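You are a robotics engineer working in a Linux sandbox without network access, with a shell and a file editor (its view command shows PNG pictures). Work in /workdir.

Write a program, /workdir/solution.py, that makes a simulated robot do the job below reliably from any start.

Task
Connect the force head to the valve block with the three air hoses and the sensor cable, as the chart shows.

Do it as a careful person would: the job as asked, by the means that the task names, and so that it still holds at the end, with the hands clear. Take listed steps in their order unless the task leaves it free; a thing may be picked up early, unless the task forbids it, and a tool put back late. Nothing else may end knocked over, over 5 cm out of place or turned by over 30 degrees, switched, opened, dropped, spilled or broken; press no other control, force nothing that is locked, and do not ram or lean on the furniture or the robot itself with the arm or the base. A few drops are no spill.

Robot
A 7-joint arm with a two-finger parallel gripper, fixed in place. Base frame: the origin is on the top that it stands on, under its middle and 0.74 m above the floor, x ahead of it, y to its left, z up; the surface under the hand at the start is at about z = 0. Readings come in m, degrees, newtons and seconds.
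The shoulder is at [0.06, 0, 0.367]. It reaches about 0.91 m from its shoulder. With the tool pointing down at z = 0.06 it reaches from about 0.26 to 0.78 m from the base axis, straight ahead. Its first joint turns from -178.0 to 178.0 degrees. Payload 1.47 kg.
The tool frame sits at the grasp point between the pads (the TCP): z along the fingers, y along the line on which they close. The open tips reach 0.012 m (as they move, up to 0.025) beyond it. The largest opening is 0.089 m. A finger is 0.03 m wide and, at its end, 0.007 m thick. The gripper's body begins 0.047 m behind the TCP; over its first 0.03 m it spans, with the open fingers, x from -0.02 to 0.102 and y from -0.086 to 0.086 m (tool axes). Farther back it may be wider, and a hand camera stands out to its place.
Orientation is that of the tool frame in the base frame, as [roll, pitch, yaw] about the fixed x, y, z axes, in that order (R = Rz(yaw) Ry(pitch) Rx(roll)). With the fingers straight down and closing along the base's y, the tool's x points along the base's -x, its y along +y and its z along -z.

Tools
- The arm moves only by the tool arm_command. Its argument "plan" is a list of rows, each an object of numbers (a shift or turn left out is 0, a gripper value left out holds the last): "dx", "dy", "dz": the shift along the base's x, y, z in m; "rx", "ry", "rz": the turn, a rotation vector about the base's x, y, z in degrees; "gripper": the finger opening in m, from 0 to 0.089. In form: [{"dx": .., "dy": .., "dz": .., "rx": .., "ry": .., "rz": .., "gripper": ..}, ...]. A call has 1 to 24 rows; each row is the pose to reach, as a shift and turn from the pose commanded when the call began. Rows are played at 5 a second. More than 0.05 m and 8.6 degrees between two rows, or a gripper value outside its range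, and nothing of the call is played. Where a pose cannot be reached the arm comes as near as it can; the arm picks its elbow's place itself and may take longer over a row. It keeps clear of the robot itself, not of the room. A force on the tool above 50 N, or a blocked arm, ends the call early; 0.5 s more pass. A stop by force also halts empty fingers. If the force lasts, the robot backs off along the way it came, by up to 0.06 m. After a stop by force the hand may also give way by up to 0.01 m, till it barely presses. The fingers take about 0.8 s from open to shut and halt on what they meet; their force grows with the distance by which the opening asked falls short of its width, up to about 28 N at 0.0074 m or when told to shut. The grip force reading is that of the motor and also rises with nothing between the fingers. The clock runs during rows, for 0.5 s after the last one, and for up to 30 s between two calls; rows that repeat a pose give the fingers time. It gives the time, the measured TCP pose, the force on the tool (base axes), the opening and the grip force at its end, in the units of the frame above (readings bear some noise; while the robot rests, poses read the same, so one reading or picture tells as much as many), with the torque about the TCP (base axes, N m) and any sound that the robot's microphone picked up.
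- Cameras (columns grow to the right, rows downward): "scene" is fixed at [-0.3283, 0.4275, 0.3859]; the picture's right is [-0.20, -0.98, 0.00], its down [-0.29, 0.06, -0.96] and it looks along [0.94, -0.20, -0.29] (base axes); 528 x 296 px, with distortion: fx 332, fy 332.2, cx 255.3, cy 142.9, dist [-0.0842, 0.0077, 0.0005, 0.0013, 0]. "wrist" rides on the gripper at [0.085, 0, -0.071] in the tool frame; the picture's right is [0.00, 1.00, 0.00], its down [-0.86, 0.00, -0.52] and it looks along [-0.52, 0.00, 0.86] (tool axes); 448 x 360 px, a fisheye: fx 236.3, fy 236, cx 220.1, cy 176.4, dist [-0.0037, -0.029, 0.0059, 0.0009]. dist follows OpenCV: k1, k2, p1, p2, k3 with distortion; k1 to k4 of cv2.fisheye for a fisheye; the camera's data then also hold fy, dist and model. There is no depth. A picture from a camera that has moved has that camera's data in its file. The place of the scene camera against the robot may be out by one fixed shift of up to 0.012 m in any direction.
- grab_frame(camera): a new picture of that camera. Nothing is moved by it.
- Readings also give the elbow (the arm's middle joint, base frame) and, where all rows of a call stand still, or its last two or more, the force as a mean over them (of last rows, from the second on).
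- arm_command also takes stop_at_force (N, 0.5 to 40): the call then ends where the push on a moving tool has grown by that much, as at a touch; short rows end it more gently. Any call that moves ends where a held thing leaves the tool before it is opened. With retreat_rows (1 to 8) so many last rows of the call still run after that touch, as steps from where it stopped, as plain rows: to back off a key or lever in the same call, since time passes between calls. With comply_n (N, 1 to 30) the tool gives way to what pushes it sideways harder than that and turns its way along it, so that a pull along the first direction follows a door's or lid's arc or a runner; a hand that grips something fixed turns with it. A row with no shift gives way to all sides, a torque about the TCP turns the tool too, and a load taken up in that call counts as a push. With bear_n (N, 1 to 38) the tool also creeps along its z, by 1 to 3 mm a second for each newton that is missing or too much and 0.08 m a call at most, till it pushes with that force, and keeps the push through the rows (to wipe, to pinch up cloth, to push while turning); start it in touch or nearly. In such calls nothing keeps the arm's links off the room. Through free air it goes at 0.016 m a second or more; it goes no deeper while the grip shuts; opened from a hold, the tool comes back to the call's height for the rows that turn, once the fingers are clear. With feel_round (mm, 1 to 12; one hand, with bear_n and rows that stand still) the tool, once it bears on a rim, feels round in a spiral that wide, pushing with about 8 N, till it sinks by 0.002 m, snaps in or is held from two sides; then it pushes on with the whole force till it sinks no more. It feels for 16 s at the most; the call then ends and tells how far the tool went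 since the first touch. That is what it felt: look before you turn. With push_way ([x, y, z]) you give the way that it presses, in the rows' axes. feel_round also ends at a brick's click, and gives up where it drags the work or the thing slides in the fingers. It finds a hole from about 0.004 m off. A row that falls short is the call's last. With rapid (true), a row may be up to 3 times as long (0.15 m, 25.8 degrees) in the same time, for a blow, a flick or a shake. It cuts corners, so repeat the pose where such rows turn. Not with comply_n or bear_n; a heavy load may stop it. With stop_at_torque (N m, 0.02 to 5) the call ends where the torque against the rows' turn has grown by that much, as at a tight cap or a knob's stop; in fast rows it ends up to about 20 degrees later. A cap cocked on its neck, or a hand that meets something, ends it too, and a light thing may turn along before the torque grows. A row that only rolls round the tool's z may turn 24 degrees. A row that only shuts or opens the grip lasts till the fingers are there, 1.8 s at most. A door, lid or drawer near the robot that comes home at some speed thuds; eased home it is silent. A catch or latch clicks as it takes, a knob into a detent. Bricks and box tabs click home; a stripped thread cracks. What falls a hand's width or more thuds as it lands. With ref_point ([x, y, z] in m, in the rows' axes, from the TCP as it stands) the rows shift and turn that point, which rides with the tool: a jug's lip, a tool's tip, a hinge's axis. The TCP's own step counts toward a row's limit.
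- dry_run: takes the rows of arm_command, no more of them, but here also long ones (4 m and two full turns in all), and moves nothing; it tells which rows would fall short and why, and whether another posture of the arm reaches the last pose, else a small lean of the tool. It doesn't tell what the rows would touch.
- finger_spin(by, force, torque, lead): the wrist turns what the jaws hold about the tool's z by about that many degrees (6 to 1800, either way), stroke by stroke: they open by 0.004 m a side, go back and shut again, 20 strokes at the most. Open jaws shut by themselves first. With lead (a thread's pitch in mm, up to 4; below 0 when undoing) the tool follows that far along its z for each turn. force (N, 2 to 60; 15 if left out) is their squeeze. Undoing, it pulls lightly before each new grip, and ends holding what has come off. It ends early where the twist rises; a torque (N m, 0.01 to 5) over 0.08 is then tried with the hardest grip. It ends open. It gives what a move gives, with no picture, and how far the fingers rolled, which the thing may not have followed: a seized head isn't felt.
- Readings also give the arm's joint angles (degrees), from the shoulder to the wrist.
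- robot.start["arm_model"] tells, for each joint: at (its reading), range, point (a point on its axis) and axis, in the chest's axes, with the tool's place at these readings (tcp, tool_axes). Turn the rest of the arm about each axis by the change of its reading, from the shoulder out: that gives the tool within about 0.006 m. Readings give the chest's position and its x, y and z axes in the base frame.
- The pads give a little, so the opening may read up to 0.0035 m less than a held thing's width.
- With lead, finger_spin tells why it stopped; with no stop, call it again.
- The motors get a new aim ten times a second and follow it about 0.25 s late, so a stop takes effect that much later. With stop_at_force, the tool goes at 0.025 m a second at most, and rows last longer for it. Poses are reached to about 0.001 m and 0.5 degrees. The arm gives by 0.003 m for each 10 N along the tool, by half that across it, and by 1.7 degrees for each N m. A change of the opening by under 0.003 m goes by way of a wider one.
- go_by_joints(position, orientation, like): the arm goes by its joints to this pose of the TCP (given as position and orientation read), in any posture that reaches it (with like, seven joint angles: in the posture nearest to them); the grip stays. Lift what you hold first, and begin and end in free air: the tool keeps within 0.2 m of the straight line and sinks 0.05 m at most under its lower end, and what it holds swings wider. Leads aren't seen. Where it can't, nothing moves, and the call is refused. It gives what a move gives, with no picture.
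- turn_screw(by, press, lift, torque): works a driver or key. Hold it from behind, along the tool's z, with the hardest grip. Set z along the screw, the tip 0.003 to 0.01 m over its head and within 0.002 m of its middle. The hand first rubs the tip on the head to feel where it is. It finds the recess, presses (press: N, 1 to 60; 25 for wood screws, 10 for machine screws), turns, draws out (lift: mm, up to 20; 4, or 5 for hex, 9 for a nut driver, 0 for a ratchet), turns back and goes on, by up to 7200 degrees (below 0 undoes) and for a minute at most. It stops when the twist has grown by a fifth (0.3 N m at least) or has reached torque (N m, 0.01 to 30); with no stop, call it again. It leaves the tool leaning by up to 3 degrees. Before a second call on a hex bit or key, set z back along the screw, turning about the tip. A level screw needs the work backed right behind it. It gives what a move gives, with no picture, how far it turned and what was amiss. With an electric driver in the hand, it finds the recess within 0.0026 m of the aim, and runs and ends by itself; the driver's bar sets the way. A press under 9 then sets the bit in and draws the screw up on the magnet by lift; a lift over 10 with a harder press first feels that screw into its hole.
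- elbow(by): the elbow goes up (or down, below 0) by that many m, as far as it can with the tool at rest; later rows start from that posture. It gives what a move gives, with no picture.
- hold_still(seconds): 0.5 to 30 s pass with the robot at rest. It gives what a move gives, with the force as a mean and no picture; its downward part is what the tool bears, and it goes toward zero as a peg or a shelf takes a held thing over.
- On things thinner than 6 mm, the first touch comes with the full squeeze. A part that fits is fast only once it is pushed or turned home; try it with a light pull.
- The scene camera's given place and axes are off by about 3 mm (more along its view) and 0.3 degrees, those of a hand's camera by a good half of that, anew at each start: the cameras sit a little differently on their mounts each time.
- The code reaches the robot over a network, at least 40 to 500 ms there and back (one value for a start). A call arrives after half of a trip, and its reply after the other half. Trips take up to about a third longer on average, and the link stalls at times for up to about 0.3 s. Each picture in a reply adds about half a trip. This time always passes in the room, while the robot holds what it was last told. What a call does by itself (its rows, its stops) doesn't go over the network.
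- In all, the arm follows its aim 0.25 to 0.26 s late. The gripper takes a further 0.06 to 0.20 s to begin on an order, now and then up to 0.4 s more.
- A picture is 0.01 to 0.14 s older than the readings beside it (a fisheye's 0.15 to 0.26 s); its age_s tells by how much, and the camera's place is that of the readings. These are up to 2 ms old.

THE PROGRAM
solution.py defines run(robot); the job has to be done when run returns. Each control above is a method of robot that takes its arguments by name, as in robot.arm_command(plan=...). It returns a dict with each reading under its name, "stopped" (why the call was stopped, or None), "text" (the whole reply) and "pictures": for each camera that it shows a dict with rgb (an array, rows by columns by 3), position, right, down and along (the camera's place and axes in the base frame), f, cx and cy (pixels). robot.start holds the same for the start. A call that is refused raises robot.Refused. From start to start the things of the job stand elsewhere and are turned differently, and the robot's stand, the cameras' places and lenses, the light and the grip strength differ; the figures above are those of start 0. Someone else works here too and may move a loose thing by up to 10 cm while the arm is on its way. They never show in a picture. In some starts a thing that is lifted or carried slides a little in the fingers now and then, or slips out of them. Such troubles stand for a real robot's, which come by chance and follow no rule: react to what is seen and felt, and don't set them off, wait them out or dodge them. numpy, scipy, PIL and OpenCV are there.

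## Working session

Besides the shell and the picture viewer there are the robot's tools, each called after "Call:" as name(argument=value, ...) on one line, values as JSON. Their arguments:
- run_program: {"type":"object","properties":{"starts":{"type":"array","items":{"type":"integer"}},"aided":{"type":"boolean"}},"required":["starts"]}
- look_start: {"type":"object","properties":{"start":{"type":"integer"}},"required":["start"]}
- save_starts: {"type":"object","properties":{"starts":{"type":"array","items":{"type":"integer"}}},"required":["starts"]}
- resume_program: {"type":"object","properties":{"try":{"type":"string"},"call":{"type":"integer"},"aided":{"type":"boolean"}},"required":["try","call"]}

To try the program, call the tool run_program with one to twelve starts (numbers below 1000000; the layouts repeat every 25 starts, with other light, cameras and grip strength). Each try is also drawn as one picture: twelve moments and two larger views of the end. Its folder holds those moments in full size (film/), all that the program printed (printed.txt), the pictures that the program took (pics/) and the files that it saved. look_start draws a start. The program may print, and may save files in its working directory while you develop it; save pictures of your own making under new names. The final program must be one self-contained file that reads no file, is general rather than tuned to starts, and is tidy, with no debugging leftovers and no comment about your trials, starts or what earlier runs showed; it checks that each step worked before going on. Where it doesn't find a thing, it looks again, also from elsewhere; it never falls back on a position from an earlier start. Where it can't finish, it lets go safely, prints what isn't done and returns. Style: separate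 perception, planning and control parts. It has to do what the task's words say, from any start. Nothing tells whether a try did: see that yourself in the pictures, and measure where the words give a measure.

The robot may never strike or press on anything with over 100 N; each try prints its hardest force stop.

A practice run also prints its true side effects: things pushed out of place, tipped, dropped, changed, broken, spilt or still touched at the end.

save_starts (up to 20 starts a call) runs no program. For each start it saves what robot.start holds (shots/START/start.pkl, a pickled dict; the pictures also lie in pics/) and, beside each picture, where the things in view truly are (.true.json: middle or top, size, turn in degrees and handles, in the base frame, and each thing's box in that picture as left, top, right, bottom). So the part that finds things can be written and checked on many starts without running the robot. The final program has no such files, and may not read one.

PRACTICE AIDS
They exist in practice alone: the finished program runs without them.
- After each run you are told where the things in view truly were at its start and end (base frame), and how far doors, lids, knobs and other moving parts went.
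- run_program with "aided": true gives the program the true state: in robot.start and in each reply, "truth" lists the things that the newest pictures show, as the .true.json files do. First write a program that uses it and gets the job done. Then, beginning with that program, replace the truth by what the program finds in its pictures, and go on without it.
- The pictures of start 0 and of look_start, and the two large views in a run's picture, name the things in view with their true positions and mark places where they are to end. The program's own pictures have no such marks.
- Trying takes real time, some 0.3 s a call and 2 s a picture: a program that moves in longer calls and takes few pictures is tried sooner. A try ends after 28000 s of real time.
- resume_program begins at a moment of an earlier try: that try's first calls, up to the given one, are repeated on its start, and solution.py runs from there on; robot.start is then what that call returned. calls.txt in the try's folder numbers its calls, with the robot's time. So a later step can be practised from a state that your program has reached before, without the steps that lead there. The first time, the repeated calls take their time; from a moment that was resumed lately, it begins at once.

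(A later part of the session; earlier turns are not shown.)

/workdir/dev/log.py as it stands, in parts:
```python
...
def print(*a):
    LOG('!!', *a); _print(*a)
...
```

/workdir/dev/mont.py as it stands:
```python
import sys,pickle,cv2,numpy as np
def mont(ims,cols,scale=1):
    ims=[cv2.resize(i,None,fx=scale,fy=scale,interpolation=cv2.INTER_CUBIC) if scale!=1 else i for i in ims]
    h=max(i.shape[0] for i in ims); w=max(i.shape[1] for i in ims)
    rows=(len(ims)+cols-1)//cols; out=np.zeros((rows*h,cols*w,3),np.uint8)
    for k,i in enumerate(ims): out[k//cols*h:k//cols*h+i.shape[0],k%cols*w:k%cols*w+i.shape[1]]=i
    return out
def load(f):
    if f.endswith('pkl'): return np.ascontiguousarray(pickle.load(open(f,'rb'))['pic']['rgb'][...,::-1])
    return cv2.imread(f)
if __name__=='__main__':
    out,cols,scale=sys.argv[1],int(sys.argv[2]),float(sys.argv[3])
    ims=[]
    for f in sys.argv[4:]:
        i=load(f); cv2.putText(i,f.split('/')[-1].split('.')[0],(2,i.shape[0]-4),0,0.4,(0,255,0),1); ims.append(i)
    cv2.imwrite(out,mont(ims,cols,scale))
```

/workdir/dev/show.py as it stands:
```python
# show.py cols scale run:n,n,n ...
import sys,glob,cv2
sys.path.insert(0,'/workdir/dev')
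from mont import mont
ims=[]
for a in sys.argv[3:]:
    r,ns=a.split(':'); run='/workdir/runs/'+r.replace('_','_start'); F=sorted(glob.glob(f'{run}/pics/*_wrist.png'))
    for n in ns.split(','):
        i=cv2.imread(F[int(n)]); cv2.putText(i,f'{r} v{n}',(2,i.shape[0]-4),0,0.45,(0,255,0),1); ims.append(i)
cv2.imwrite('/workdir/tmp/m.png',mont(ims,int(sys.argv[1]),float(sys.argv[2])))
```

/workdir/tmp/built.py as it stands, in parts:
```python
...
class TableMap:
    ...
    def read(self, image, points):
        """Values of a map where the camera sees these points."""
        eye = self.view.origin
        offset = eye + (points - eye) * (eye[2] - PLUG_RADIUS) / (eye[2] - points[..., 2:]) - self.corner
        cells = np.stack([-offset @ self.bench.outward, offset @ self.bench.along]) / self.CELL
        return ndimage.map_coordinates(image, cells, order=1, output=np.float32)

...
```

```bash
cd /workdir; cat > dev/drift.py <<'E'
import sys,re,glob,numpy as np
from scipy.spatial.transform import Rotation
def calls(d):
    for b in open(d+'/replies.txt').read().split('--- ')[1:]:
        L=b.split('\n'); g=lambda k:next((l.split(': ',1)[1] for l in L if l.startswith(k)),'')
        w=L[0].split(); goal=np.array(list(map(float,w[:3]))); h=float(w[3][1:])
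        p=np.array(eval(g('position'))); o=eval(g('orientation'))
        A=Rotation.from_euler('xyz',o,degrees=True).as_matrix()
        hh,r,pi=Rotation.from_matrix(A@np.diag([-1.,1,-1])).as_euler('ZXY',degrees=True)
        extra=[l for l in L[1:] if l and not re.match(r'(time_s|position|orientation|wrist_force|mean force|torque|width|finger_force|joint|elbow|chest|stops so)',l)]
        yield dict(head=L[0],t=float(g('time_s')),goal=goal,p=p,dh=(hh-h+180)%360-180,roll=r,tilt=-pi,f=eval(g('wrist_force')),w=g('width'),extra=extra,q=g('joint angles'))
if __name__=='__main__':
    d=glob.glob('/workdir/runs/'+sys.argv[1].replace('_','_start'))[0]
    a,b=(float(sys.argv[2]),float(sys.argv[3])) if len(sys.argv)>2 else (0,1e9)
    for c in calls(d):
        if a<=c['t']<=b:
            print('%5.0f %-52s d(%5.1f %5.1f %5.1f) dh%5.1f r%5.1f t%5.1f f%s w%s %s'%(c['t'],c['head'].replace("'stop_at_force': ",'F'),*(c['p']-c['goal'])*1000,c['dh'],c['roll'],c['tilt'],c['f'],c['w'],' '.join(c['extra']).replace('the force on the tool changed by as much as was asked; the commanded pose now lies on the row\'s line, as far along as the tool got','FORCE/line')[:200]))
E
python dev/drift.py 017_200 330 508
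```

```text
  331 0.693 0.270 0.029 h-27 0.024 {}                      d(  0.6   0.1  -0.4) dh  0.1 r -0.1 t -0.1 f[-1.3, -0.3, -0.2] w0.0243 
  333 0.693 0.270 0.160 h-27 None {}                       d( -0.5   1.1   0.7) dh  0.1 r -0.1 t -0.1 f[-0.2, 0.5, 0.4] w0.0243 
  336 0.636 0.275 0.220 h-90 0.089 {}                      d( -0.7  -1.2   0.0) dh -0.1 r  0.1 t -0.1 f[-0.5, 0.1, -0.2] w0.0889 
  343 0.766 0.233 0.150 h-29 0.024 {}                      d(  0.5  -0.1  -0.8) dh  0.2 r  0.0 t 20.0 f[-0.6, -0.3, -0.3] w0.0235 
  346 0.767 0.234 0.054 h-29 None {}                       d(  0.4  -0.3  -0.7) dh -0.3 r -0.0 t 19.9 f[-0.2, -0.2, -1.2] w0.0235 
  348 0.767 0.234 0.034 h-29 None {F5}                     d( -0.8   0.6  -1.7) dh -0.3 r  0.0 t 20.0 f[0.1, -0.1, 0.6] w0.0235 
  350 0.767 0.234 0.025 h-29 None {F3}                     d( -0.2   0.2   3.8) dh -0.3 r -0.0 t 19.9 f[-0.4, 0.3, 1.8] w0.0235 stopped in row 6: FORCE/line
  351 0.767 0.234 0.029 h-29 None {}                       d(  0.0   0.4   0.9) dh -0.3 r -0.0 t 19.9 f[-0.1, 0.5, -0.7] w0.0235 
  353 0.767 0.234 0.029 h-29 None {}                       d(  0.0   0.4   0.8) dh -0.3 r -0.0 t 19.9 f[0.5, 0.6, 0.2] w0.0235 
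  355 0.769 0.233 0.029 h-29 None {}                       d( -0.3   0.6  -0.3) dh -0.3 r -0.0 t 19.9 f[0.8, 0.8, 1.2] w0.0235 
  357 0.769 0.233 0.029 h-29 0.0 {}                        d( -0.2   0.6  -0.1) dh -0.3 r -0.0 t 19.9 f[0.8, -0.5, -0.1] w0.0151 
  360 0.548 0.170 0.110 h-90 None {}                       d( -0.4   0.8  -0.6) dh -0.1 r  0.2 t 20.1 f[-0.3, -0.4, -0.3] w0.0151 
  362 0.548 0.170 0.076 h-90 None {}                       d( -1.3   1.6  -2.1) dh -0.1 r  0.2 t 20.0 f[0.1, -0.4, -0.8] w0.0151 
  364 0.547 0.155 0.076 h-89 None {}                       d(  0.1   0.9  -1.4) dh -0.7 r  0.1 t 20.1 f[-0.2, -0.6, 0.0] w0.0151 
  368 0.547 0.123 0.076 h-89 None {F12}                    d( -0.2  12.8   0.6) dh -0.4 r  0.2 t 19.4 f[1.1, 1.0, 0.1] w0.0151 stopped in row 17: FORCE/line
  373 0.547 0.104 0.076 h-89 None {F27}                    d( -1.0  27.3   1.5) dh  1.0 r  0.5 t 18.1 f[0.2, 0.9, -0.4] w0.0151 heard: snap stopped in row 17: FORCE/line
  375 0.547 0.143 0.076 h-89 None {F7}                     d( -0.8 -11.6   1.4) dh  0.6 r  0.5 t 18.2 f[1.0, -0.2, -1.7] w0.0151 stopped in row 9: FORCE/line
  377 0.547 0.131 0.076 h-89 0.024 {}                      d( -0.7   0.4   2.0) dh  1.1 r  0.5 t 18.2 f[0.3, 0.4, 0.7] w0.0238 
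  379 0.547 0.131 0.160 h-89 None {}                       d( -1.9  -0.8  -0.3) dh  1.1 r  0.5 t 18.2 f[-0.1, 0.4, -0.4] w0.0238 
  381 0.636 0.275 0.220 h-90 0.089 {}                      d( -0.8   0.4  -0.3) dh  1.2 r  0.9 t -1.8 f[-0.2, 0.9, 0.6] w0.0883 
  388 0.655 0.184 0.150 h-31 0.018 {}                      d( -0.2  -0.9   0.2) dh  1.4 r  0.9 t -1.8 f[0.2, 0.0, 0.2] w0.0182 
  390 0.656 0.185 0.050 h-30 None {}                       d( -2.3   3.7  -0.6) dh  1.4 r  0.8 t -1.9 f[-0.8, 0.2, 0.0] w0.0182 
  391 0.656 0.185 0.030 h-30 None {F5}                     d( -0.4   1.6  -0.9) dh  1.4 r  0.8 t -1.9 f[-0.2, 0.4, 0.1] w0.0182 
  393 0.656 0.185 0.021 h-30 None {F3}                     d( -0.5   1.3   5.0) dh  1.4 r  0.8 t -1.9 f[-0.2, -0.5, -0.6] w0.0182 stopped in row 6: FORCE/line
  395 0.656 0.185 0.027 h-30 None {}                       d( -0.5   1.3  -0.2) dh  1.4 r  0.8 t -1.9 f[-0.2, 0.7, 0.0] w0.0182 
  396 0.656 0.185 0.027 h-30 0.0 {}                        d( -0.5   1.3  -0.2) dh  1.4 r  0.8 t -1.9 f[-0.9, 0.2, 0.5] w0.0054 
  407 0.654 0.271 0.045 h-9 None {F10}                     d(  0.9   1.3  -1.1) dh  1.2 r  0.8 t -2.1 f[-0.6, 0.1, -0.1] w0.0054 
  408 0.654 0.271 0.029 h-9 None {F4}                      d(  0.3   1.6  -0.1) dh  1.2 r  0.8 t -2.1 f[-0.1, -0.2, -0.3] w0.0054 
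  410 0.654 0.271 0.029 h-9 0.024 {}                       d(  0.4   1.6   0.2) dh  1.2 r  0.9 t -2.1 f[-0.2, 0.8, -1.0] w0.0236 
  412 0.654 0.271 0.160 h-9 None {}                        d(  1.9   0.5  -1.3) dh  1.2 r  1.0 t -1.9 f[0.6, 0.3, -0.1] w0.0236 
  416 0.636 0.275 0.220 h-90 0.089 {}                      d( -0.9   0.9   0.1) dh  1.3 r  1.0 t -1.9 f[0.5, -0.1, -0.8] w0.0889 
  424 0.710 0.348 0.150 h-6 0.024 {}                       d( -1.9  -0.6   0.7) dh  1.2 r  0.6 t 12.1 f[-0.2, 0.3, -0.2] w0.0243 
  426 0.711 0.348 0.053 h-6 None {}                        d( -1.2   0.5   0.2) dh  1.2 r  0.6 t 12.1 f[-0.3, 0.8, -0.4] w0.0243 
  428 0.711 0.348 0.033 h-6 None {F5}                      d( -0.5   0.9   0.2) dh  1.2 r  0.6 t 12.1 f[-0.3, 0.4, -0.1] w0.0243 
  430 0.711 0.348 0.024 h-6 None {F3}                      d( -0.2   0.5   3.9) dh  1.2 r  0.6 t 12.1 f[0.4, -0.1, 1.0] w0.0243 stopped in row 6: FORCE/line
  431 0.711 0.348 0.029 h-6 None {}                        d( -1.4   0.7   0.3) dh  1.2 r  0.6 t 12.1 f[0.7, -0.3, 0.0] w0.0243 
  433 0.711 0.348 0.029 h-6 None {}                        d( -1.4   0.7   0.2) dh  1.2 r  0.6 t 12.1 f[-0.6, 0.9, -0.7] w0.0243 
  434 0.715 0.347 0.029 h-6 None {}                        d( -0.3   1.8   0.3) dh  1.2 r  0.6 t 12.1 f[0.9, -0.5, -0.5] w0.0243 
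  436 0.715 0.347 0.029 h-6 0.0 {}                         d( -0.3   1.7   0.1) dh  1.2 r  0.6 t 12.1 f[0.6, 0.7, 0.0] w0.0149 
  440 0.590 0.166 0.110 h-90 None {}                       d( -0.1   1.5   0.3) dh  1.5 r  0.8 t 10.2 f[-0.2, 0.2, -0.7] w0.0149 
  442 0.590 0.166 0.077 h-90 None {}                       d( -0.1   1.3  -0.7) dh  1.6 r  0.8 t 10.2 f[0.0, 0.7, -0.2] w0.0149 
  444 0.589 0.150 0.077 h-89 None {}                       d( -0.1   1.8  -0.3) dh  1.0 r  0.9 t  8.5 f[0.2, -0.5, -0.4] w0.0149 
  447 0.589 0.118 0.077 h-89 None {F12}                    d( -0.5  22.6   0.3) dh  1.3 r  1.0 t  8.2 f[-0.3, 1.8, 1.6] w0.0149 stopped in row 13: FORCE/line
  449 0.589 0.150 0.074 h-89 None {}                       d( -1.4   0.1   1.2) dh  1.0 r  0.9 t  8.3 f[0.3, 0.1, -0.4] w0.0149 
  452 0.589 0.118 0.074 h-89 None {F12}                    d( -1.2  22.7   1.7) dh  1.3 r  1.1 t  7.8 f[0.4, 1.1, 0.0] w0.0149 stopped in row 13: FORCE/line
  453 0.589 0.150 0.079 h-89 None {}                       d( -0.4  -0.9   0.9) dh  1.3 r  1.0 t  8.3 f[-0.4, -0.7, -0.8] w0.0149 
  457 0.589 0.118 0.079 h-89 None {F12}                    d( -1.6  15.4   0.0) dh  1.4 r  1.1 t  7.9 f[1.2, 1.9, -1.1] w0.0149 stopped in row 15: FORCE/line
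  461 0.589 0.101 0.079 h-89 None {F27}                    d( -2.0  25.6   0.6) dh  2.5 r  1.1 t  6.5 f[1.5, 27.0, -5.2] w0.0149 heard: snap
  464 0.589 0.113 0.079 h-89 None {F7}                     d( -1.6  13.9   0.1) dh  1.9 r  1.0 t  7.5 f[0.2, 15.3, -4.2] w0.0149 
  466 0.587 0.150 0.076 h-89 None {}                       d( -1.8  -0.2  -1.2) dh  1.1 r  0.8 t  8.4 f[-0.1, -0.6, -0.5] w0.0149 heard: pop
  470 0.587 0.118 0.076 h-89 None {F12}                    d( -2.0  22.8  -0.1) dh  1.5 r  1.0 t  7.8 f[0.5, 1.2, -0.3] w0.0149 stopped in row 13: FORCE/line
  471 0.587 0.150 0.078 h-89 None {}                       d( -1.9  -0.2   0.7) dh  1.0 r  0.8 t  8.3 f[0.4, 0.0, 0.0] w0.0149 
  475 0.587 0.118 0.078 h-89 None {F12}                    d(  0.5  15.1   1.0) dh  1.5 r  1.2 t  7.7 f[2.5, -0.2, -1.4] w0.0149 stopped in row 15: FORCE/line
  479 0.587 0.101 0.078 h-89 None {F27}                    d( -0.1  26.2   1.3) dh  2.6 r  1.3 t  6.8 f[0.1, 0.3, 0.3] w0.0149 heard: snap stopped in row 17: FORCE/line
  482 0.587 0.139 0.078 h-89 None {F7}                     d( -0.1 -11.7   1.1) dh  2.6 r  1.4 t  7.0 f[0.2, -0.4, -2.6] w0.0149 stopped in row 8: FORCE/line
  483 0.587 0.127 0.078 h-89 0.024 {}                      d( -1.0   0.5   2.1) dh  2.6 r  1.5 t  6.5 f[0.1, 0.3, 0.0] w0.0241 
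  485 0.587 0.127 0.160 h-89 None {}                       d( -1.2  -0.5   0.3) dh  2.6 r  1.6 t  6.5 f[0.2, 0.1, -0.1] w0.0241 
  488 0.636 0.275 0.220 h-90 0.089 {}                      d( -1.1  -0.5   2.1) dh  2.8 r  1.9 t -3.5 f[1.1, 0.2, 0.3] w0.0885 
  494 0.666 0.236 0.150 h-19 0.024 {}                      d(  0.9  -0.5   1.7) dh  2.2 r  1.7 t -3.7 f[-0.9, 0.0, 0.1] w0.0237 
  496 0.667 0.236 0.050 h-19 None {}                       d( -2.1   1.6   2.1) dh  2.7 r  1.7 t -3.6 f[0.7, -0.8, 0.4] w0.0237 
  498 0.667 0.236 0.030 h-19 None {F5}                     d(  0.2  -0.3   2.0) dh  2.7 r  1.7 t -3.6 f[0.1, -0.3, 0.8] w0.0237 
  500 0.667 0.236 0.021 h-19 None {F3}                     d(  0.2   0.0   5.5) dh  2.7 r  1.7 t -3.6 f[-0.5, -0.5, 0.1] w0.0237 stopped in row 7: FORCE/line
  501 0.667 0.236 0.027 h-19 None {}                       d( -0.5   0.1  -0.6) dh  2.7 r  1.8 t -3.6 f[-1.1, -0.2, 0.2] w0.0237 
  503 0.667 0.236 0.027 h-19 None {}                       d( -0.5   0.1  -0.6) dh  2.7 r  1.7 t -3.6 f[0.5, 0.2, 0.3] w0.0237 
  505 0.670 0.235 0.027 h-19 None {}                       d( -0.7   0.3  -0.1) dh  2.7 r  1.7 t -3.7 f[-0.9, 0.1, -1.1] w0.0237 
  506 0.670 0.235 0.027 h-19 0.0 {}                        d( -0.8   0.4   0.1) dh  3.2 r  1.7 t -3.6 f[0.2, 0.0, -0.7] w0.0155 
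```

```bash
cd /workdir; for s in 200 208 209 210 211 215 218 223; do echo $s $(grep -o "finger_force: [0-9.]*" runs/017_start$s/replies.txt | awk '{print $2}' | sort -n | tail -20 | head -1) pops $(grep -c "pop" runs/017_start$s/replies.txt); done; python dev/drift.py 017_211 | grep -E "F27|F31|F7\}" | cut -c1-190;  python dev/drift.py 017_209 | grep -E "F27|F31|F7\}" | cut -c1-190; python dev/drift.py 017_215 | grep -E "F27|F31|F7\}|pop|F10" | cut -c1-190
```

```text
200 28.1 pops 1
208 27.1 pops 0
209 22.1 pops 4
210 28.2 pops 0
211 20.2 pops 1
215 27.9 pops 0
218 28.1 pops 0
223 28.1 pops 0
  276 0.432 0.138 0.077 h-44 None {F27}                    d(-22.6  22.1  -0.1) dh -0.5 r  0.0 t -7.8 f[-2.6, 2.3, -1.3] w0.0148 stopped in row 9: FORCE/line
  282 0.432 0.138 0.074 h-44 None {F27}                    d(-22.5  22.3   0.0) dh -0.5 r  0.1 t -7.4 f[-2.2, 2.0, 1.1] w0.0148 stopped in row 9: FORCE/line
  289 0.433 0.138 0.079 h-44 None {F27}                    d(-22.2  22.8   0.0) dh -0.6 r -0.1 t -7.6 f[-0.9, 0.4, -0.1] w0.0148 stopped in row 8: FORCE/line
  296 0.431 0.136 0.076 h-44 None {F27}                    d(-22.6  23.0  -0.3) dh -0.6 r -0.1 t -7.7 f[-2.4, 1.2, 0.6] w0.0148 stopped in row 9: FORCE/line
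  303 0.431 0.136 0.078 h-44 None {F27}                    d(-21.8  23.1   0.6) dh -0.8 r  0.0 t -7.5 f[-2.6, 1.7, 0.8] w0.0148 stopped in row 8: FORCE/line
  310 0.434 0.140 0.076 h-44 None {F27}                    d(-22.4  22.5  -0.4) dh -0.5 r  0.1 t -7.5 f[-2.0, 1.5, 0.2] w0.0148 stopped in row 9: FORCE/line
  317 0.434 0.139 0.078 h-44 None {F27}                    d(-23.0  22.5   0.1) dh -0.4 r -0.1 t -8.0 f[-2.7, 1.4, -1.3] w0.0148 stopped in row 9: FORCE/line
  324 0.430 0.138 0.073 h-44 None {F27}                    d(-23.1  21.6   0.1) dh -0.3 r  0.0 t -7.5 f[-2.2, 2.6, 0.6] w0.0148 stopped in row 9: FORCE/line
  330 0.431 0.136 0.081 h-44 None {F27}                    d(-22.5  22.2  -0.3) dh -0.7 r  0.0 t -7.7 f[-2.2, 1.3, 1.4] w0.0148 stopped in row 8: FORCE/line
  420 0.428 0.142 0.074 h-45 None {F27}                    d(-17.0  16.6  -1.3) dh  0.4 r  0.1 t -0.8 f[0.5, 1.6, -3.6] w0.0148 heard: snap stopped in row 14: FORCE/line
  422 0.403 0.167 0.074 h-45 None {F7}                     d(  7.9  -8.0  -1.6) dh -0.1 r -0.1 t -0.3 f[1.0, 0.2, -3.3] w0.0148 stopped in row 6: FORCE/line
  522 0.397 0.113 0.073 h-44 None {F27}                    d(-16.2  15.8  -1.3) dh  0.8 r -0.1 t -1.0 f[1.1, 0.7, -3.4] w0.0149 heard: snap stopped in row 14: FORCE/line
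  524 0.373 0.138 0.073 h-44 None {F7}                     d(  7.7  -8.9  -1.5) dh  0.3 r  0.1 t -0.4 f[0.5, 0.8, -2.7] w0.0149 stopped in row 5: FORCE/line
  566 0.368 0.083 0.074 h-44 None {F27}                    d(-16.6  15.9  -1.5) dh  0.2 r  0.0 t -0.7 f[0.7, -0.4, -2.5] w0.0149 heard: snap stopped in row 12: FORCE/line
  567 0.343 0.108 0.074 h-44 None {F7}                     d(  8.5  -8.8  -1.6) dh -0.4 r  0.2 t -0.4 f[0.4, -1.6, -3.1] w0.0149 stopped in row 4: FORCE/line
  618 0.334 0.054 0.072 h-44 None {F27}                    d(-12.7  14.9  -3.5) dh  1.4 r  0.3 t -1.1 f[5.3, -1.8, -1.7] w0.0148 stopped in row 14: FORCE/line
  635 0.337 0.055 0.073 h-45 None {F31}                    d(-16.4  14.7  -7.4) dh  2.1 r -0.1 t -2.4 f[-2.1, 1.7, 5.4] w0.0146 heard: snap stopped in row 16: FORCE/line
  688 0.524 0.249 0.077 h-44 None {F27}                    d(-15.5  15.8  -0.6) dh  0.2 r -0.1 t 19.6 f[-0.4, 1.6, -1.7] w0.0149 heard: snap stopped in row 17: FORCE/line
  690 0.500 0.273 0.077 h-44 None {F7}                     d(  8.3  -8.1  -0.6) dh -0.3 r  0.2 t 19.9 f[0.7, 0.9, -3.1] w0.0149 stopped in row 5: FORCE/line
  731 0.555 0.278 0.076 h-45 None {F27}                    d(-15.1  15.0  -1.2) dh  0.9 r -0.5 t 13.0 f[-20.6, 12.3, 5.1] w0.0147 heard: snap
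  734 0.546 0.286 0.076 h-45 None {F7}                     d( -6.3   7.1  -1.4) dh  0.7 r -0.2 t 13.5 f[-6.8, 6.7, -0.4] w0.0147 
  745 0.558 0.274 0.073 h-45 None {F27}                    d(-18.3  19.2   1.3) dh  0.6 r -0.1 t 13.5 f[-2.2, 1.1, 2.8] w0.0147 heard: snap stopped in row 16: FORCE/line
  747 0.531 0.302 0.073 h-45 None {F7}                     d(  8.2  -8.5   0.9) dh  0.4 r  0.0 t 14.4 f[-0.3, -0.2, 0.9] w0.0147 stopped in row 8: FORCE/line
  822 0.592 0.300 0.078 h-46 None {F27}                    d(-19.4  19.9  -2.1) dh  0.8 r -0.2 t -0.8 f[2.4, 1.6, -4.3] w0.0149 stopped in row 17: FORCE/line
  838 0.586 0.307 0.073 h-45 None {F31}                    d(-15.2  14.8  -1.1) dh  0.8 r -0.5 t -1.7 f[-21.1, 11.1, 4.6] w0.0148 heard: snap
  919 0.620 0.332 0.073 h-46 None {F27}                    d(-17.4  17.6  -1.3) dh  1.2 r -0.6 t -1.3 f[-1.0, 0.7, -0.2] w0.0147 heard: snap stopped in row 17: FORCE/line
  921 0.594 0.358 0.073 h-46 None {F7}                     d(  8.4  -8.3  -1.4) dh  1.2 r -0.5 t -0.9 f[0.8, -0.4, 1.0] w0.0147 stopped in row 7: FORCE/line
  108 0.402 0.101 0.074 h-91 None {F27}                    d(  0.4  26.1  -2.5) dh  1.8 r  0.5 t -1.2 f[1.0, 0.4, -0.7] w0.0147 heard: snap stopped in row 11: FORCE/line
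  110 0.402 0.139 0.074 h-91 None {F7}                     d(  0.5 -11.8  -2.7) dh  1.6 r  0.4 t -0.9 f[-0.1, -1.4, -0.2] w0.0147 stopped in row 6: FORCE/line
  208 0.277 0.097 0.071 h-90 None {F27}                    d(  0.1  28.6   1.5) dh -0.1 r  0.3 t -0.2 f[0.2, -1.9, 4.2] w0.0152 heard: snap stopped in row 9: FORCE/line
  210 0.277 0.138 0.071 h-90 None {F7}                     d(  0.2 -12.1   1.3) dh -0.1 r  0.2 t  0.3 f[-0.7, -0.7, 2.2] w0.0152 stopped in row 3: FORCE/line
  244 0.319 0.098 0.074 h-90 None {F27}                    d(  0.0  27.6  -0.2) dh  0.5 r -0.1 t -0.8 f[0.1, -0.8, -0.4] w0.0148 heard: snap stopped in row 10: FORCE/line
  245 0.319 0.138 0.074 h-90 None {F7}                     d(  0.1 -12.2  -0.5) dh -0.0 r  0.3 t -0.2 f[0.9, -0.2, -2.9] w0.0148 stopped in row 4: FORCE/line
  283 0.361 0.099 0.072 h-90 None {F27}                    d( -0.2  26.7   0.1) dh  0.7 r  0.1 t -0.5 f[0.9, -1.5, 1.6] w0.0146 heard: snap stopped in row 11: FORCE/line
  285 0.361 0.138 0.072 h-90 None {F7}                     d(  0.1 -11.9  -0.2) dh -0.2 r -0.1 t  0.2 f[-0.1, -1.0, -0.5] w0.0146 stopped in row 6: FORCE/line
  324 0.547 0.107 0.076 h-90 None {F27}                    d( -0.5  22.6   2.6) dh  1.6 r  0.2 t 18.2 f[-0.5, 25.0, -4.1] w0.0148 heard: snap
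  327 0.547 0.119 0.076 h-90 None {F7}                     d( -0.1  11.1   1.9) dh  0.9 r  0.1 t 19.2 f[1.2, 12.8, -1.2] w0.0148 
  336 0.547 0.094 0.074 h-90 None {F27}                    d( -0.6  33.2   4.1) dh  1.4 r  0.4 t 17.6 f[0.3, 1.4, -1.3] w0.0148 heard: snap stopped in row 16: FORCE/line
  339 0.547 0.139 0.074 h-90 None {F7}                     d( -0.6 -11.7   4.0) dh  1.5 r  0.3 t 17.7 f[0.1, -1.0, -1.3] w0.0148 stopped in row 8: FORCE/line
  376 0.631 0.101 0.074 h-91 None {F27}                    d( -1.3  27.2   0.6) dh  2.6 r  1.2 t -8.9 f[0.6, 0.6, -0.2] w0.0147 heard: snap stopped in row 16: FORCE/line
  378 0.631 0.140 0.074 h-91 None {F7}                     d( -1.2 -11.7   0.5) dh  2.5 r  1.3 t -8.8 f[-0.2, -0.7, 0.4] w0.0147 stopped in row 9: FORCE/line
  442 0.673 0.102 0.075 h-92 None {F27}                    d( -0.6  26.9   1.9) dh  2.3 r  0.2 t 11.6 f[0.8, 0.2, -1.3] w0.015 heard: snap stopped in row 16: FORCE/line
  445 0.673 0.141 0.075 h-92 None {F7}                     d( -0.5 -11.9   1.7) dh  2.1 r  0.3 t 11.9 f[0.3, -1.4, 1.0] w0.015 stopped in row 9: FORCE/line
  563 0.589 0.107 0.076 h-90 None {F27}                    d( -0.8  23.9   1.9) dh  1.6 r  0.4 t 18.0 f[-2.1, 25.9, -4.8] w0.0148 heard: snap
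  566 0.589 0.119 0.076 h-90 None {F7}                     d( -0.5  12.2   1.5) dh  1.1 r  0.2 t 18.8 f[-1.7, 14.1, -2.1] w0.0148 
  576 0.589 0.114 0.074 h-90 None {F27}                    d( -0.5  17.4   2.6) dh  1.2 r  0.3 t 18.6 f[-0.8, 19.0, 2.4] w0.0148 heard: snap
  579 0.589 0.126 0.074 h-90 None {F7}                     d( -0.1   5.8   2.2) dh  0.5 r  0.1 t 19.4 f[0.0, 7.6, 3.4] w0.0148 
  588 0.589 0.114 0.079 h-90 None {F27}                    d( -0.9  30.0   2.8) dh  1.9 r  0.4 t 18.0 f[0.0, 0.5, -1.3] w0.0148 stopped in row 15: FORCE/line
  597 0.587 0.093 0.075 h-90 None {F27}                    d( -0.3  33.7   5.1) dh  3.4 r  1.3 t 15.2 f[5.4, 35.7, -7.0] w0.0148 heard: snap
  600 0.587 0.105 0.075 h-90 None {F7}                     d(  0.0  22.0   4.8) dh  3.1 r  1.1 t 16.0 f[2.2, 24.7, -3.9] w0.0148 
  610 0.587 0.093 0.077 h-90 None {F27}                    d( -0.5  34.2   5.9) dh  3.3 r  1.2 t 15.7 f[0.3, 1.8, -0.1] w0.0148 stopped in row 16: FORCE/line
  632 0.588 0.099 0.073 h-90 None {F31}                    d( -1.9  26.8   5.5) dh  4.3 r  2.6 t -6.6 f[1.0, 29.0, -0.3] w0.0153 heard: snap
   66 0.250 0.246 0.045 h-166 None {F10}                   d(  0.3   0.2   0.2) dh -0.1 r -0.2 t  0.1 f[0.1, -0.3, -0.8] w0.005 
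  102 0.361 0.096 0.074 h-90 None {F27}                    d( -0.4  29.3  -0.1) dh  0.7 r  0.2 t -0.4 f[-0.2, 1.1, -1.6] w0.015 heard: snap stopped in row 10: FORCE/line
  104 0.361 0.137 0.074 h-90 None {F7}                     d( -0.3 -11.5  -0.3) dh  0.6 r  0.1 t -0.0 f[0.9, 1.1, -3.2] w0.015 stopped in row 5: FORCE/line
  184 0.436 0.258 0.045 h-176 None {F10}                   d(  0.2  -1.3  -0.5) dh  0.5 r -0.2 t  0.2 f[-0.1, 0.0, -0.1] w0.0045 
  237 0.548 0.201 0.045 h-185 None {F10}                   d( -0.7   0.9   1.7) dh -0.3 r -0.2 t -0.0 f[0.1, -1.1, 0.4] w0.0056 
  274 0.277 0.100 0.074 h-90 None {F27}                    d(  0.1  28.4   0.2) dh -0.1 r -0.1 t -0.4 f[-0.7, 1.1, -0.2] w0.0149 heard: snap stopped in row 10: FORCE/line
  275 0.277 0.140 0.074 h-90 None {F7}                     d(  0.3 -11.4  -0.2) dh -0.3 r -0.3 t  0.3 f[-0.8, -0.8, 0.4] w0.0149 stopped in row 5: FORCE/line
  313 0.403 0.098 0.074 h-90 None {F27}                    d( -0.2  27.9  -0.2) dh  0.2 r  0.1 t -0.7 f[1.4, 1.4, -0.3] w0.0147 heard: snap stopped in row 11: FORCE/line
  315 0.403 0.138 0.074 h-90 None {F7}                     d(  0.2 -11.9  -0.6) dh -0.5 r  0.0 t -0.1 f[0.1, 0.7, 0.0] w0.0147 stopped in row 6: FORCE/line
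  337 0.296 0.253 0.045 h-167 None {F10}                   d( 12.5 -42.2  43.5) dh  2.2 r  0.2 t  0.2 f[-0.6, -3.6, -4.3] w0.0053 stopped in row 5: FORCE/line
  339 0.313 0.216 0.110 h-165 None {F10}                   d( -9.5 -11.5  -7.5) dh  0.2 r  0.5 t  0.6 f[-0.4, -3.2, -4.3] w0.0053 stopped in row 3: FORCE/line
  370 0.289 0.254 0.045 h-173 None {F10}                   d(  1.4 -30.2  60.5) dh 18.0 r  0.0 t  0.1 f[0.6, -4.0, -2.9] w0.005 stopped in row 8: FORCE/line
  372 0.304 0.219 0.110 h-147 None {F10}                   d(-17.2  -1.8   9.7) dh -7.9 r  0.5 t  0.6 f[1.0, -4.6, -6.8] w0.005 stopped in row 3: FORCE/line
  401 0.274 0.250 0.045 h-167 None {F10}                   d(  2.7 -30.1  42.4) dh  7.7 r -0.1 t  0.2 f[1.3, -3.1, -4.0] w0.005 stopped in row 5: FORCE/line
  403 0.279 0.226 0.110 h-159 None {F10}                   d( -5.0 -11.9 -11.7) dh -0.4 r -0.3 t  0.4 f[0.7, -4.0, -6.7] w0.005 stopped in row 3: FORCE/line
```

```bash
cd /workdir; grep -E "held|astride|grip|plan|!!" runs/017_start211/log.txt | head -24 | cut -c1-200; echo; grep -E "held|astride|grip|plan|!!" runs/017_start210/log.txt | sed -n '/v52 plan/,/v56 plan/p' | cut -c1-200; grep felt runs/017_start210/log.txt | grep v55; python dev/drift.py 017_209 | grep -B3 "stopped in row" | grep -v FORCE | grep -B3 "stopped in" | cut -c1-330
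```

```text
t42 v10 plan black -1 G(0.348 0.178 t0 h-130 st0.173 f-130 r0) G(0.368 0.227 t0 h-145 st0.173 f-145 r0)
t59 v11 grip [0.35 0.18 0.0264] 0.0057
t78 v12 plan yellow -1 G(0.453 0.211 t0 h-125 st0.149 f-136 r0) G(0.339 0.289 t0 h-125 st0.149 f-136 r0)
t94 v13 grip [0.45 0.21 0.0263] 0.0043
t117 v14 plan yellow -1 G(0.303 0.180 t0 h-101 st0.035 f-101 r50) None
t136 v16 astride -24.15 30 0.83
t140 v16 grip [0.30 0.20 0.0253] 0.0148
t145 v17 held [-8.10 7.95 -12.84] 15 -0.45 0.76 0.0148 [3.10 22.10 21.70 145.80 -1.30 16.20 -109.70]
t221 v17 !! Trouble with the yellow lead's plug on the near block: the plug did not go into its socket.
t240 v18 plan yellow -1 G(0.306 0.224 t0 h-99 st0.035 f-99 r40) None
t258 v20 astride -17.24 0 0.89
t263 v20 grip [0.31 0.24 0.0262] 0.0148
t267 v21 held [-5.70 6.67 0.37] 15 -0.56 0.75 0.0148 [-105.20 -23.30 142.70 145.50 42.90 20.80 -136.40]
t347 v25 plan yellow -1 G(0.367 0.198 t0 h-89 st0.085 f-89 r0) G(0.363 0.237 t0 h-134 st0.085 f-134 r0)
t363 v26 grip [0.37 0.20 0.0262] 0.0046
t382 v27 plan yellow -1 G(0.329 0.202 t0 h-130 st0.035 f-130 r0) None
t403 v29 astride 1.49 0 0.53
t405 v29 grip [0.33 0.20 0.0261] 0.0148
t411 v30 held [-0.0983 0.65 -0.59] 0 0.12 0.55 0.0148 [-4.70 20.80 29.20 146.60 -34.60 18.20 -78.60]
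t429 v31 plan red -1 G(0.366 0.305 t0 h-152 st0.133 f-152 r0) G(0.410 0.250 t0 h-152 st0.133 f-152 r0)
t442 v32 !! Trouble with the red lead's plug on the near block: the fingers came down on something.
t451 v33 plan red -1 G(0.344 0.295 t0 h-151 st0.109 f-151 r0) G(0.325 0.218 t0 h-151 st0.109 f-151 r0)
t466 v34 grip [0.35 0.30 0.0254] 0.0053
t488 v35 plan red -1 G(0.247 0.176 t0 h-142 st0.035 f-142 r0) None

t468 v52 plan red 1 G(0.710 0.344 t14 h-7 st0.035 f-7 r0) None
t484 v54 astride 6.75 0 0.39
t488 v54 grip [0.71 0.34 0.0288] 0.0160
t493 v55 held [-0.53 -0.30 0.59] 0 -0.40 0.43 0.0155 [22.60 40.50 -1.90 103.10 -16.60 43.10 -55.70]
t576 v55 !! Trouble with the red lead's plug on the far block: the plug did not go into its socket.
t601 v56 plan yellow 1 G(0.712 0.271 t14 h-9 st0.035 f-9 r30) None
t497 v55 felt 1.29 [-5.30 -1.29 -0.48]
t502 v55 felt 1.04 [-6.17 -1.04 -2.19]
t506 v55 felt 1.16 [-5.88 -1.16 2.56]
t510 v55 felt 1.63 [-8.35 -1.63 -1.31]
t515 v55 felt 1.10 [-8.54 -1.10 1.93]
t519 v55 felt 1.36 [-3.43 -1.36 -1.24]
t524 v55 felt 1.42 [-3.70 -1.42 1.59]
t528 v55 felt 1.24 [-8.30 -1.24 -3.59]
t532 v55 felt 1.46 [-7.78 -1.46 3.66]
t537 v55 felt 1.24 [-3.38 -1.24 -3.69]
t541 v55 felt 1.20 [-3.55 -1.20 4.63]
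t545 v55 felt 1.36 [-6.14 -1.36 -5.24]
t550 v55 felt 1.26 [-5.88 -1.26 4.86]
t554 v55 felt 1.23 [-8.66 -1.23 -6.41]
t558 v55 felt 1.30 [-8.08 -1.30 5.83]
t563 v55 felt 1.26 [-3.83 -1.26 -6.34]
t567 v55 felt 1.40 [-4.04 -1.40 6.43]
t572 v55 felt 1.54 [-5.73 -1.54 -7.59]
t576 v55 felt 1.10 [-5.93 -1.10 7.34]
  397 0.724 0.325 0.028 h-8 None {}                        d( -1.0   0.5   0.5) dh  2.5 r  0.2 t  9.7 f[0.3, 0.2, 0.0] w0.0245 
  398 0.729 0.325 0.028 h-8 None {}                        d( -2.0   0.6   0.6) dh  2.5 r  0.3 t  9.6 f[0.7, 0.4, 0.2] w0.0245 
  400 0.729 0.325 0.028 h-8 0.0 {}                         d( -1.8   0.5   0.1) dh  2.5 r  0.3 t  9.6 f[0.1, -0.4, 0.4] w0.0153 
  402 0.589 0.168 0.110 h-90 None {}                       d(113.5 126.0  -0.3) dh 68.9 r  0.5 t  9.1 f[0.2, 0.4, 0.5] w0.0 stopped in row 9: the held thing left the tool; the commanded pose is now the measured one
--
  492 0.721 0.257 0.027 h-31 None {}                       d( -0.1  -0.3  -0.2) dh  0.3 r  0.0 t  6.9 f[-0.5, -1.4, -0.1] w0.0237 
  494 0.723 0.255 0.027 h-31 None {}                       d(  0.4  -0.3   0.1) dh  0.3 r -0.1 t  6.9 f[0.1, 0.5, -0.1] w0.0237 
  495 0.723 0.255 0.027 h-31 0.0 {}                        d(  0.2  -0.2   0.1) dh  0.3 r  0.0 t  6.9 f[-0.7, 0.0, -0.2] w0.0155 
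  497 0.588 0.166 0.110 h-90 None {}                       d(122.6  79.7   0.1) dh 53.2 r  0.1 t  7.0 f[0.0, 0.2, 0.7] w0.0 stopped in row 8: the held thing left the tool; the commanded pose is now the measured one
--
  628 0.588 0.131 0.073 h-90 0.0 {}                        d( -1.3   0.1   4.3) dh  2.7 r  2.1 t -4.5 f[-2.2, -1.2, -0.5] w0.0149 
  632 0.588 0.099 0.073 h-90 None {F31}                    d( -1.9  26.8   5.5) dh  4.3 r  2.6 t -6.6 f[1.0, 29.0, -0.3] w0.0153 heard: snap
  634 0.588 0.099 0.073 h-90 0.024 {}                      d( -1.8  26.9   5.3) dh  4.4 r  2.5 t -6.5 f[0.1, -0.5, -0.3] w0.0239 
  635 0.588 0.099 0.160 h-90 None {}                       d( -5.0  24.6 -70.2) dh  4.2 r  2.1 t -5.3 f[0.8, 2.6, -0.4] w0.0266 stopped in row 3: the force on the tool passed its limit at 50 N (the readings are from after the stop); the commanded pose is now the measured one
```

```bash
cd /workdir; python dev/show.py 3 1.25 017_215:10,16,22,33,37,38
```

```text
(no output)
```

View /workdir/tmp/m.png

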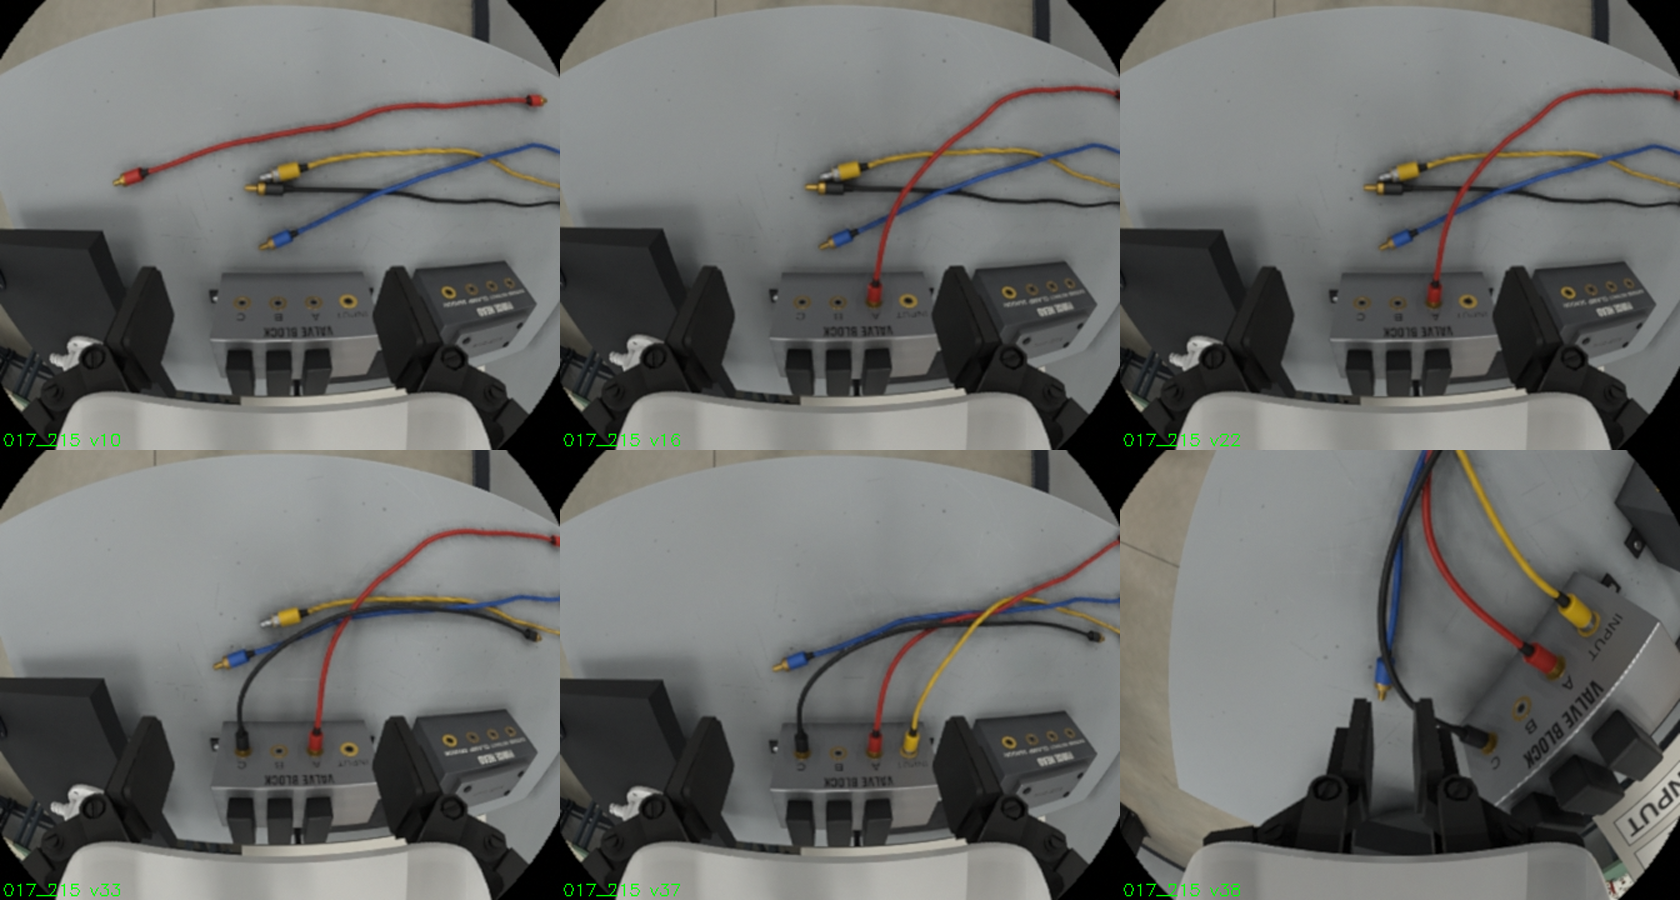

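```bash
cd /workdir; python dev/show.py 3 1.25 017_208:28,41,49,50,53,57; sed -n '/v45/,$p' runs/017_start208/log.txt | cut -c1-220 | head -30
```

```text
(no output)
```

View /workdir/tmp/m.png

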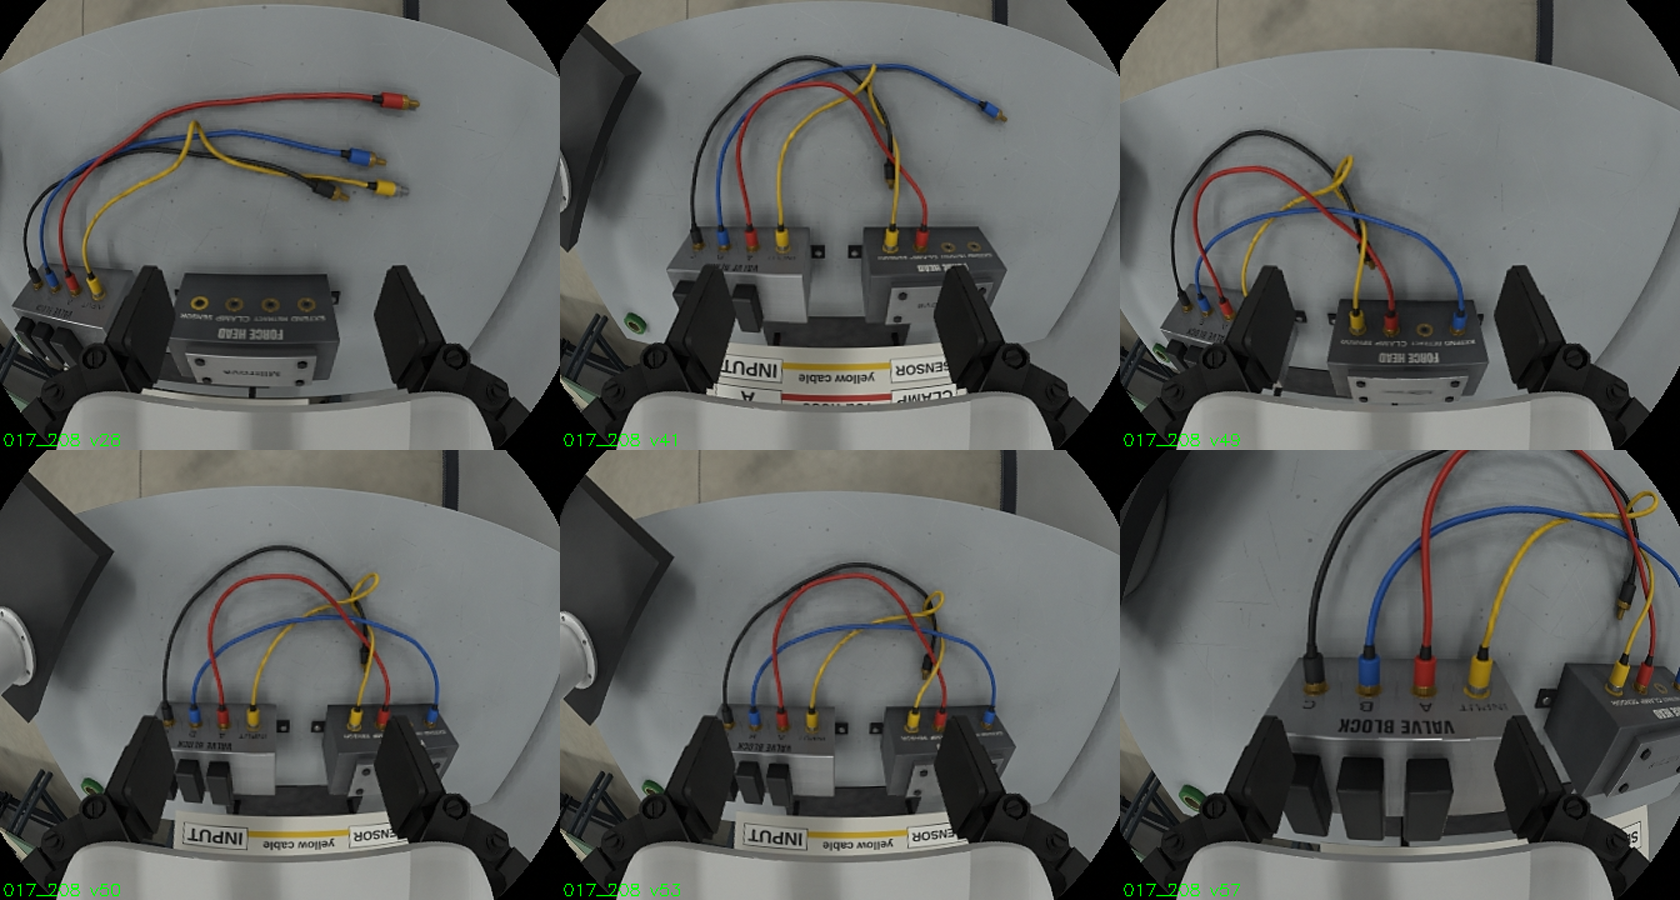

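```bash
cd /workdir; python dev/show.py 3 1.25 017_208:10,14,16,32,34,36; grep -E "option|plan" runs/017_start208/log.txt | sed -n '/v28/,$p' | cut -c1-220 | head -30; cat dev/t_step.py
```

```text
t244 v28    option yellow 1.83 0.56 [0.0000 0.0000 1.20] Plug([0.59 0.49 0.0075] h38.4 s0.52) G(0.503 0.422 t0 h24 st0.133 f35 r0) G(0.484 0.481 t0 h16 st0.133 f27 r0)
t244 v28    option red 0.56 0.0004 [0.45 0.0000 0.0000] Plug([0.51 0.55 0.0075] h45.3 s0.61) G(0.507 0.547 t7 h45 st0.035 f45 r0) None
t244 v28    option blue 3.75 0.0000 [2.10 0.45 1.00] Plug([0.54 0.49 0.0075] h35.7 s0.66) G(0.531 0.483 t0 h36 st0.035 f36 r0) None
t244 v28    option black 3.76 1.86 [1.65 0.45 0.0000] Plug([0.54 0.44 0.0075] h21.6 s0.71) G(0.530 0.434 t0 h22 st0.035 f22 r60) None
t244 v28 plan red 1 G(0.507 0.547 t7 h45 st0.035 f45 r0) None
t286 v32    option yellow 1.87 0.60 [0.0000 1.20] Plug([0.59 0.49 0.0075] h38.4 s0.50) G(0.503 0.422 t0 h24 st0.133 f35 r0) G(0.484 0.481 t0 h16 st0.133 f27 r0)
t286 v32    option blue 3.30 0.0000 [2.10 1.00] Plug([0.54 0.49 0.0075] h36.0 s0.65) G(0.531 0.483 t0 h36 st0.035 f36 r0) None
t286 v32    option black 4.36 1.72 [2.70 0.0000] Plug([0.54 0.44 0.0075] h21.7 s0.68) G(0.531 0.433 t0 h22 st0.035 f22 r60) None
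t286 v32 plan yellow 1 G(0.503 0.422 t0 h24 st0.133 f35 r0) G(0.484 0.481 t0 h16 st0.133 f27 r0)
t318 v34    option yellow 1.04 0.27 [0.0000 1.20] Plug([0.55 0.55 0.0075] h50.7 s0.55) G(0.514 0.510 t0 h-120 st0.077 f49 r0) G(0.570 0.455 t0 h-169 st0.077 f0 r0)
t318 v34    option blue 3.81 0.46 [1.05 2.10] Plug([0.54 0.49 0.0075] h36.0 s0.65) G(0.528 0.480 t7 h36 st0.035 f36 r40) None
t318 v34    option black 2.99 5.34 [1.33 0.0000] Plug([0.50 0.48 0.0075] h34.0 s0.58) G(0.461 0.455 t0 h-132 st0.077 f37 r0) G(0.484 0.401 t0 h-145 st0.077 f24 r0)
t318 v34 plan yellow 1 G(0.514 0.510 t0 h-120 st0.077 f49 r0) G(0.570 0.455 t0 h-169 st0.077 f0 r0)
t353 v36    option yellow 0.77 0.0000 [0.0000 1.20] Plug([0.62 0.46 0.0075] h16.3 s0.49) G(0.609 0.461 t7 h16 st0.035 f16 r0) None
t353 v36    option blue 2.85 0.0000 [1.65 1.00] Plug([0.54 0.48 0.0075] h36.9 s0.66) G(0.529 0.477 t0 h37 st0.035 f37 r0) None
t353 v36    option black 3.31 2.62 [1.65 0.0000] Plug([0.54 0.42 0.0075] h12.2 s0.74) G(0.534 0.423 t0 h12 st0.035 f12 r-8) None
t353 v36 plan yellow 1 G(0.609 0.461 t7 h16 st0.035 f16 r0) None
t400 v41    option blue 0.20 0.0000 [] Plug([0.49 0.48 0.0075] h24.4 s0.68) G(0.481 0.472 t0 h24 st0.035 f24 r0) None
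t400 v41 plan blue 1 G(0.481 0.472 t0 h24 st0.035 f24 r0) None
t459 v50    option black 1.66 1.94 [] Plug([0.47 0.32 0.0075] h-25.9 s0.19) G(0.356 0.365 t0 h4 st0.157 f4 r0) G(0.389 0.373 t0 h27 st0.157 f27 r0)
t459 v50 plan black 1 G(0.356 0.365 t0 h4 st0.157 f4 r0) G(0.389 0.373 t0 h27 st0.157 f27 r0)
t492 v53    option black 1.16 2.29 [] Plug([0.49 0.32 0.0075] h-28.4 s0.16) G(0.385 0.379 t0 h10 st0.157 f10 r0) G(0.389 0.373 t0 h27 st0.157 f27 r0)
t492 v53 plan black 1 G(0.385 0.379 t0 h10 st0.157 f10 r0) G(0.389 0.373 t0 h27 st0.157 f27 r0)
# t_step.py cols scale run:view:side ...
from data import *
import time
W={'yellow':[0,3],'red':[1,2],'blue':[2,0],'black':[3,1]}
def f(x):
    if isinstance(x,S.Grasp): return 'G(%.3f %.3f t%.0f h%.0f s%.0f r%.0f)'%(*x.place[:2],x.pose.tilt,x.heading,x.station*1e3,x.run_in*1e3)
    if isinstance(x,S.Plug): return 'P(%.2f %.2f h%.0f)'%(*x.middle[:2],x.heading)
    if isinstance(x,list): return '['+' '.join(map(f,x))+']'
    return '%.2f'%x if isinstance(x,float) else str(x)
if os.environ.get('V'): S.LOG=lambda *a: print(*map(f,a))
def box(im,v,g,col,pose=None):
    c=(pose or g.landing).fingertips
    for s in (-1,1):
        P=np.array([(x,s*y,0) for x,y in ((-.015,g.opening/2),(.015,g.opening/2),(.015,g.opening/2+.007),(-.015,g.opening/2+.007),(-.015,g.opening/2))])
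        drawpath(im,v,S.level(c+S.turned(P,g.heading)),SC,col)
SC=float(sys.argv[2]); ims=[]
for a in sys.argv[3:]:
    r,n,side=a.split(':'); run='/workdir/runs/'+r.replace('_','_start'); side=int(side)
    v,bench=vload(run,int(n)); t0=time.time(); M=S.TableMap(v,bench)
    ports=[p for p in S.ports_of(bench,W) if p.side==side and not any(q.side==side and q.colour==p.colour for q in bench.filled)]
    sg=[s for s in (S.sight(p,M) for p in ports) if s]; t1=time.time()
    st=S.next_step(sg,{p:S.Record() for p in ports},None)
    print(a,'->',st and (st.port.colour,f(st.grasp),f(st.rest),round(st.hardship,2)),round(t1-t0,1),round(time.time()-t1,1))
    im=cv2.resize(u8(v.rgb),None,fx=SC,fy=SC,interpolation=cv2.INTER_CUBIC)
    for s in sg:
        drawpath(im,v,S.level(s.end.hose,bench.hose_height(s.port.colour,s.end.hose)[:,None]-0.004),SC,(255,255,255))
        if s.end.plug: drawplug(im,v,s.end.plug,SC)
    if st:
        box(im,v,st.grasp,(0,255,0))
        if st.rest: box(im,v,st.rest,(255,0,255)); drawpath(im,v,np.array([st.rest.place,st.plug_place]),SC,(255,0,255))
    cv2.putText(im,a,(2,im.shape[0]-int(110*SC)),0,0.5,(0,255,0),1); ims.append(im[:int(260*SC)])
cv2.imwrite('tmp/m.png',mont(ims,int(sys.argv[1]),1))
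```

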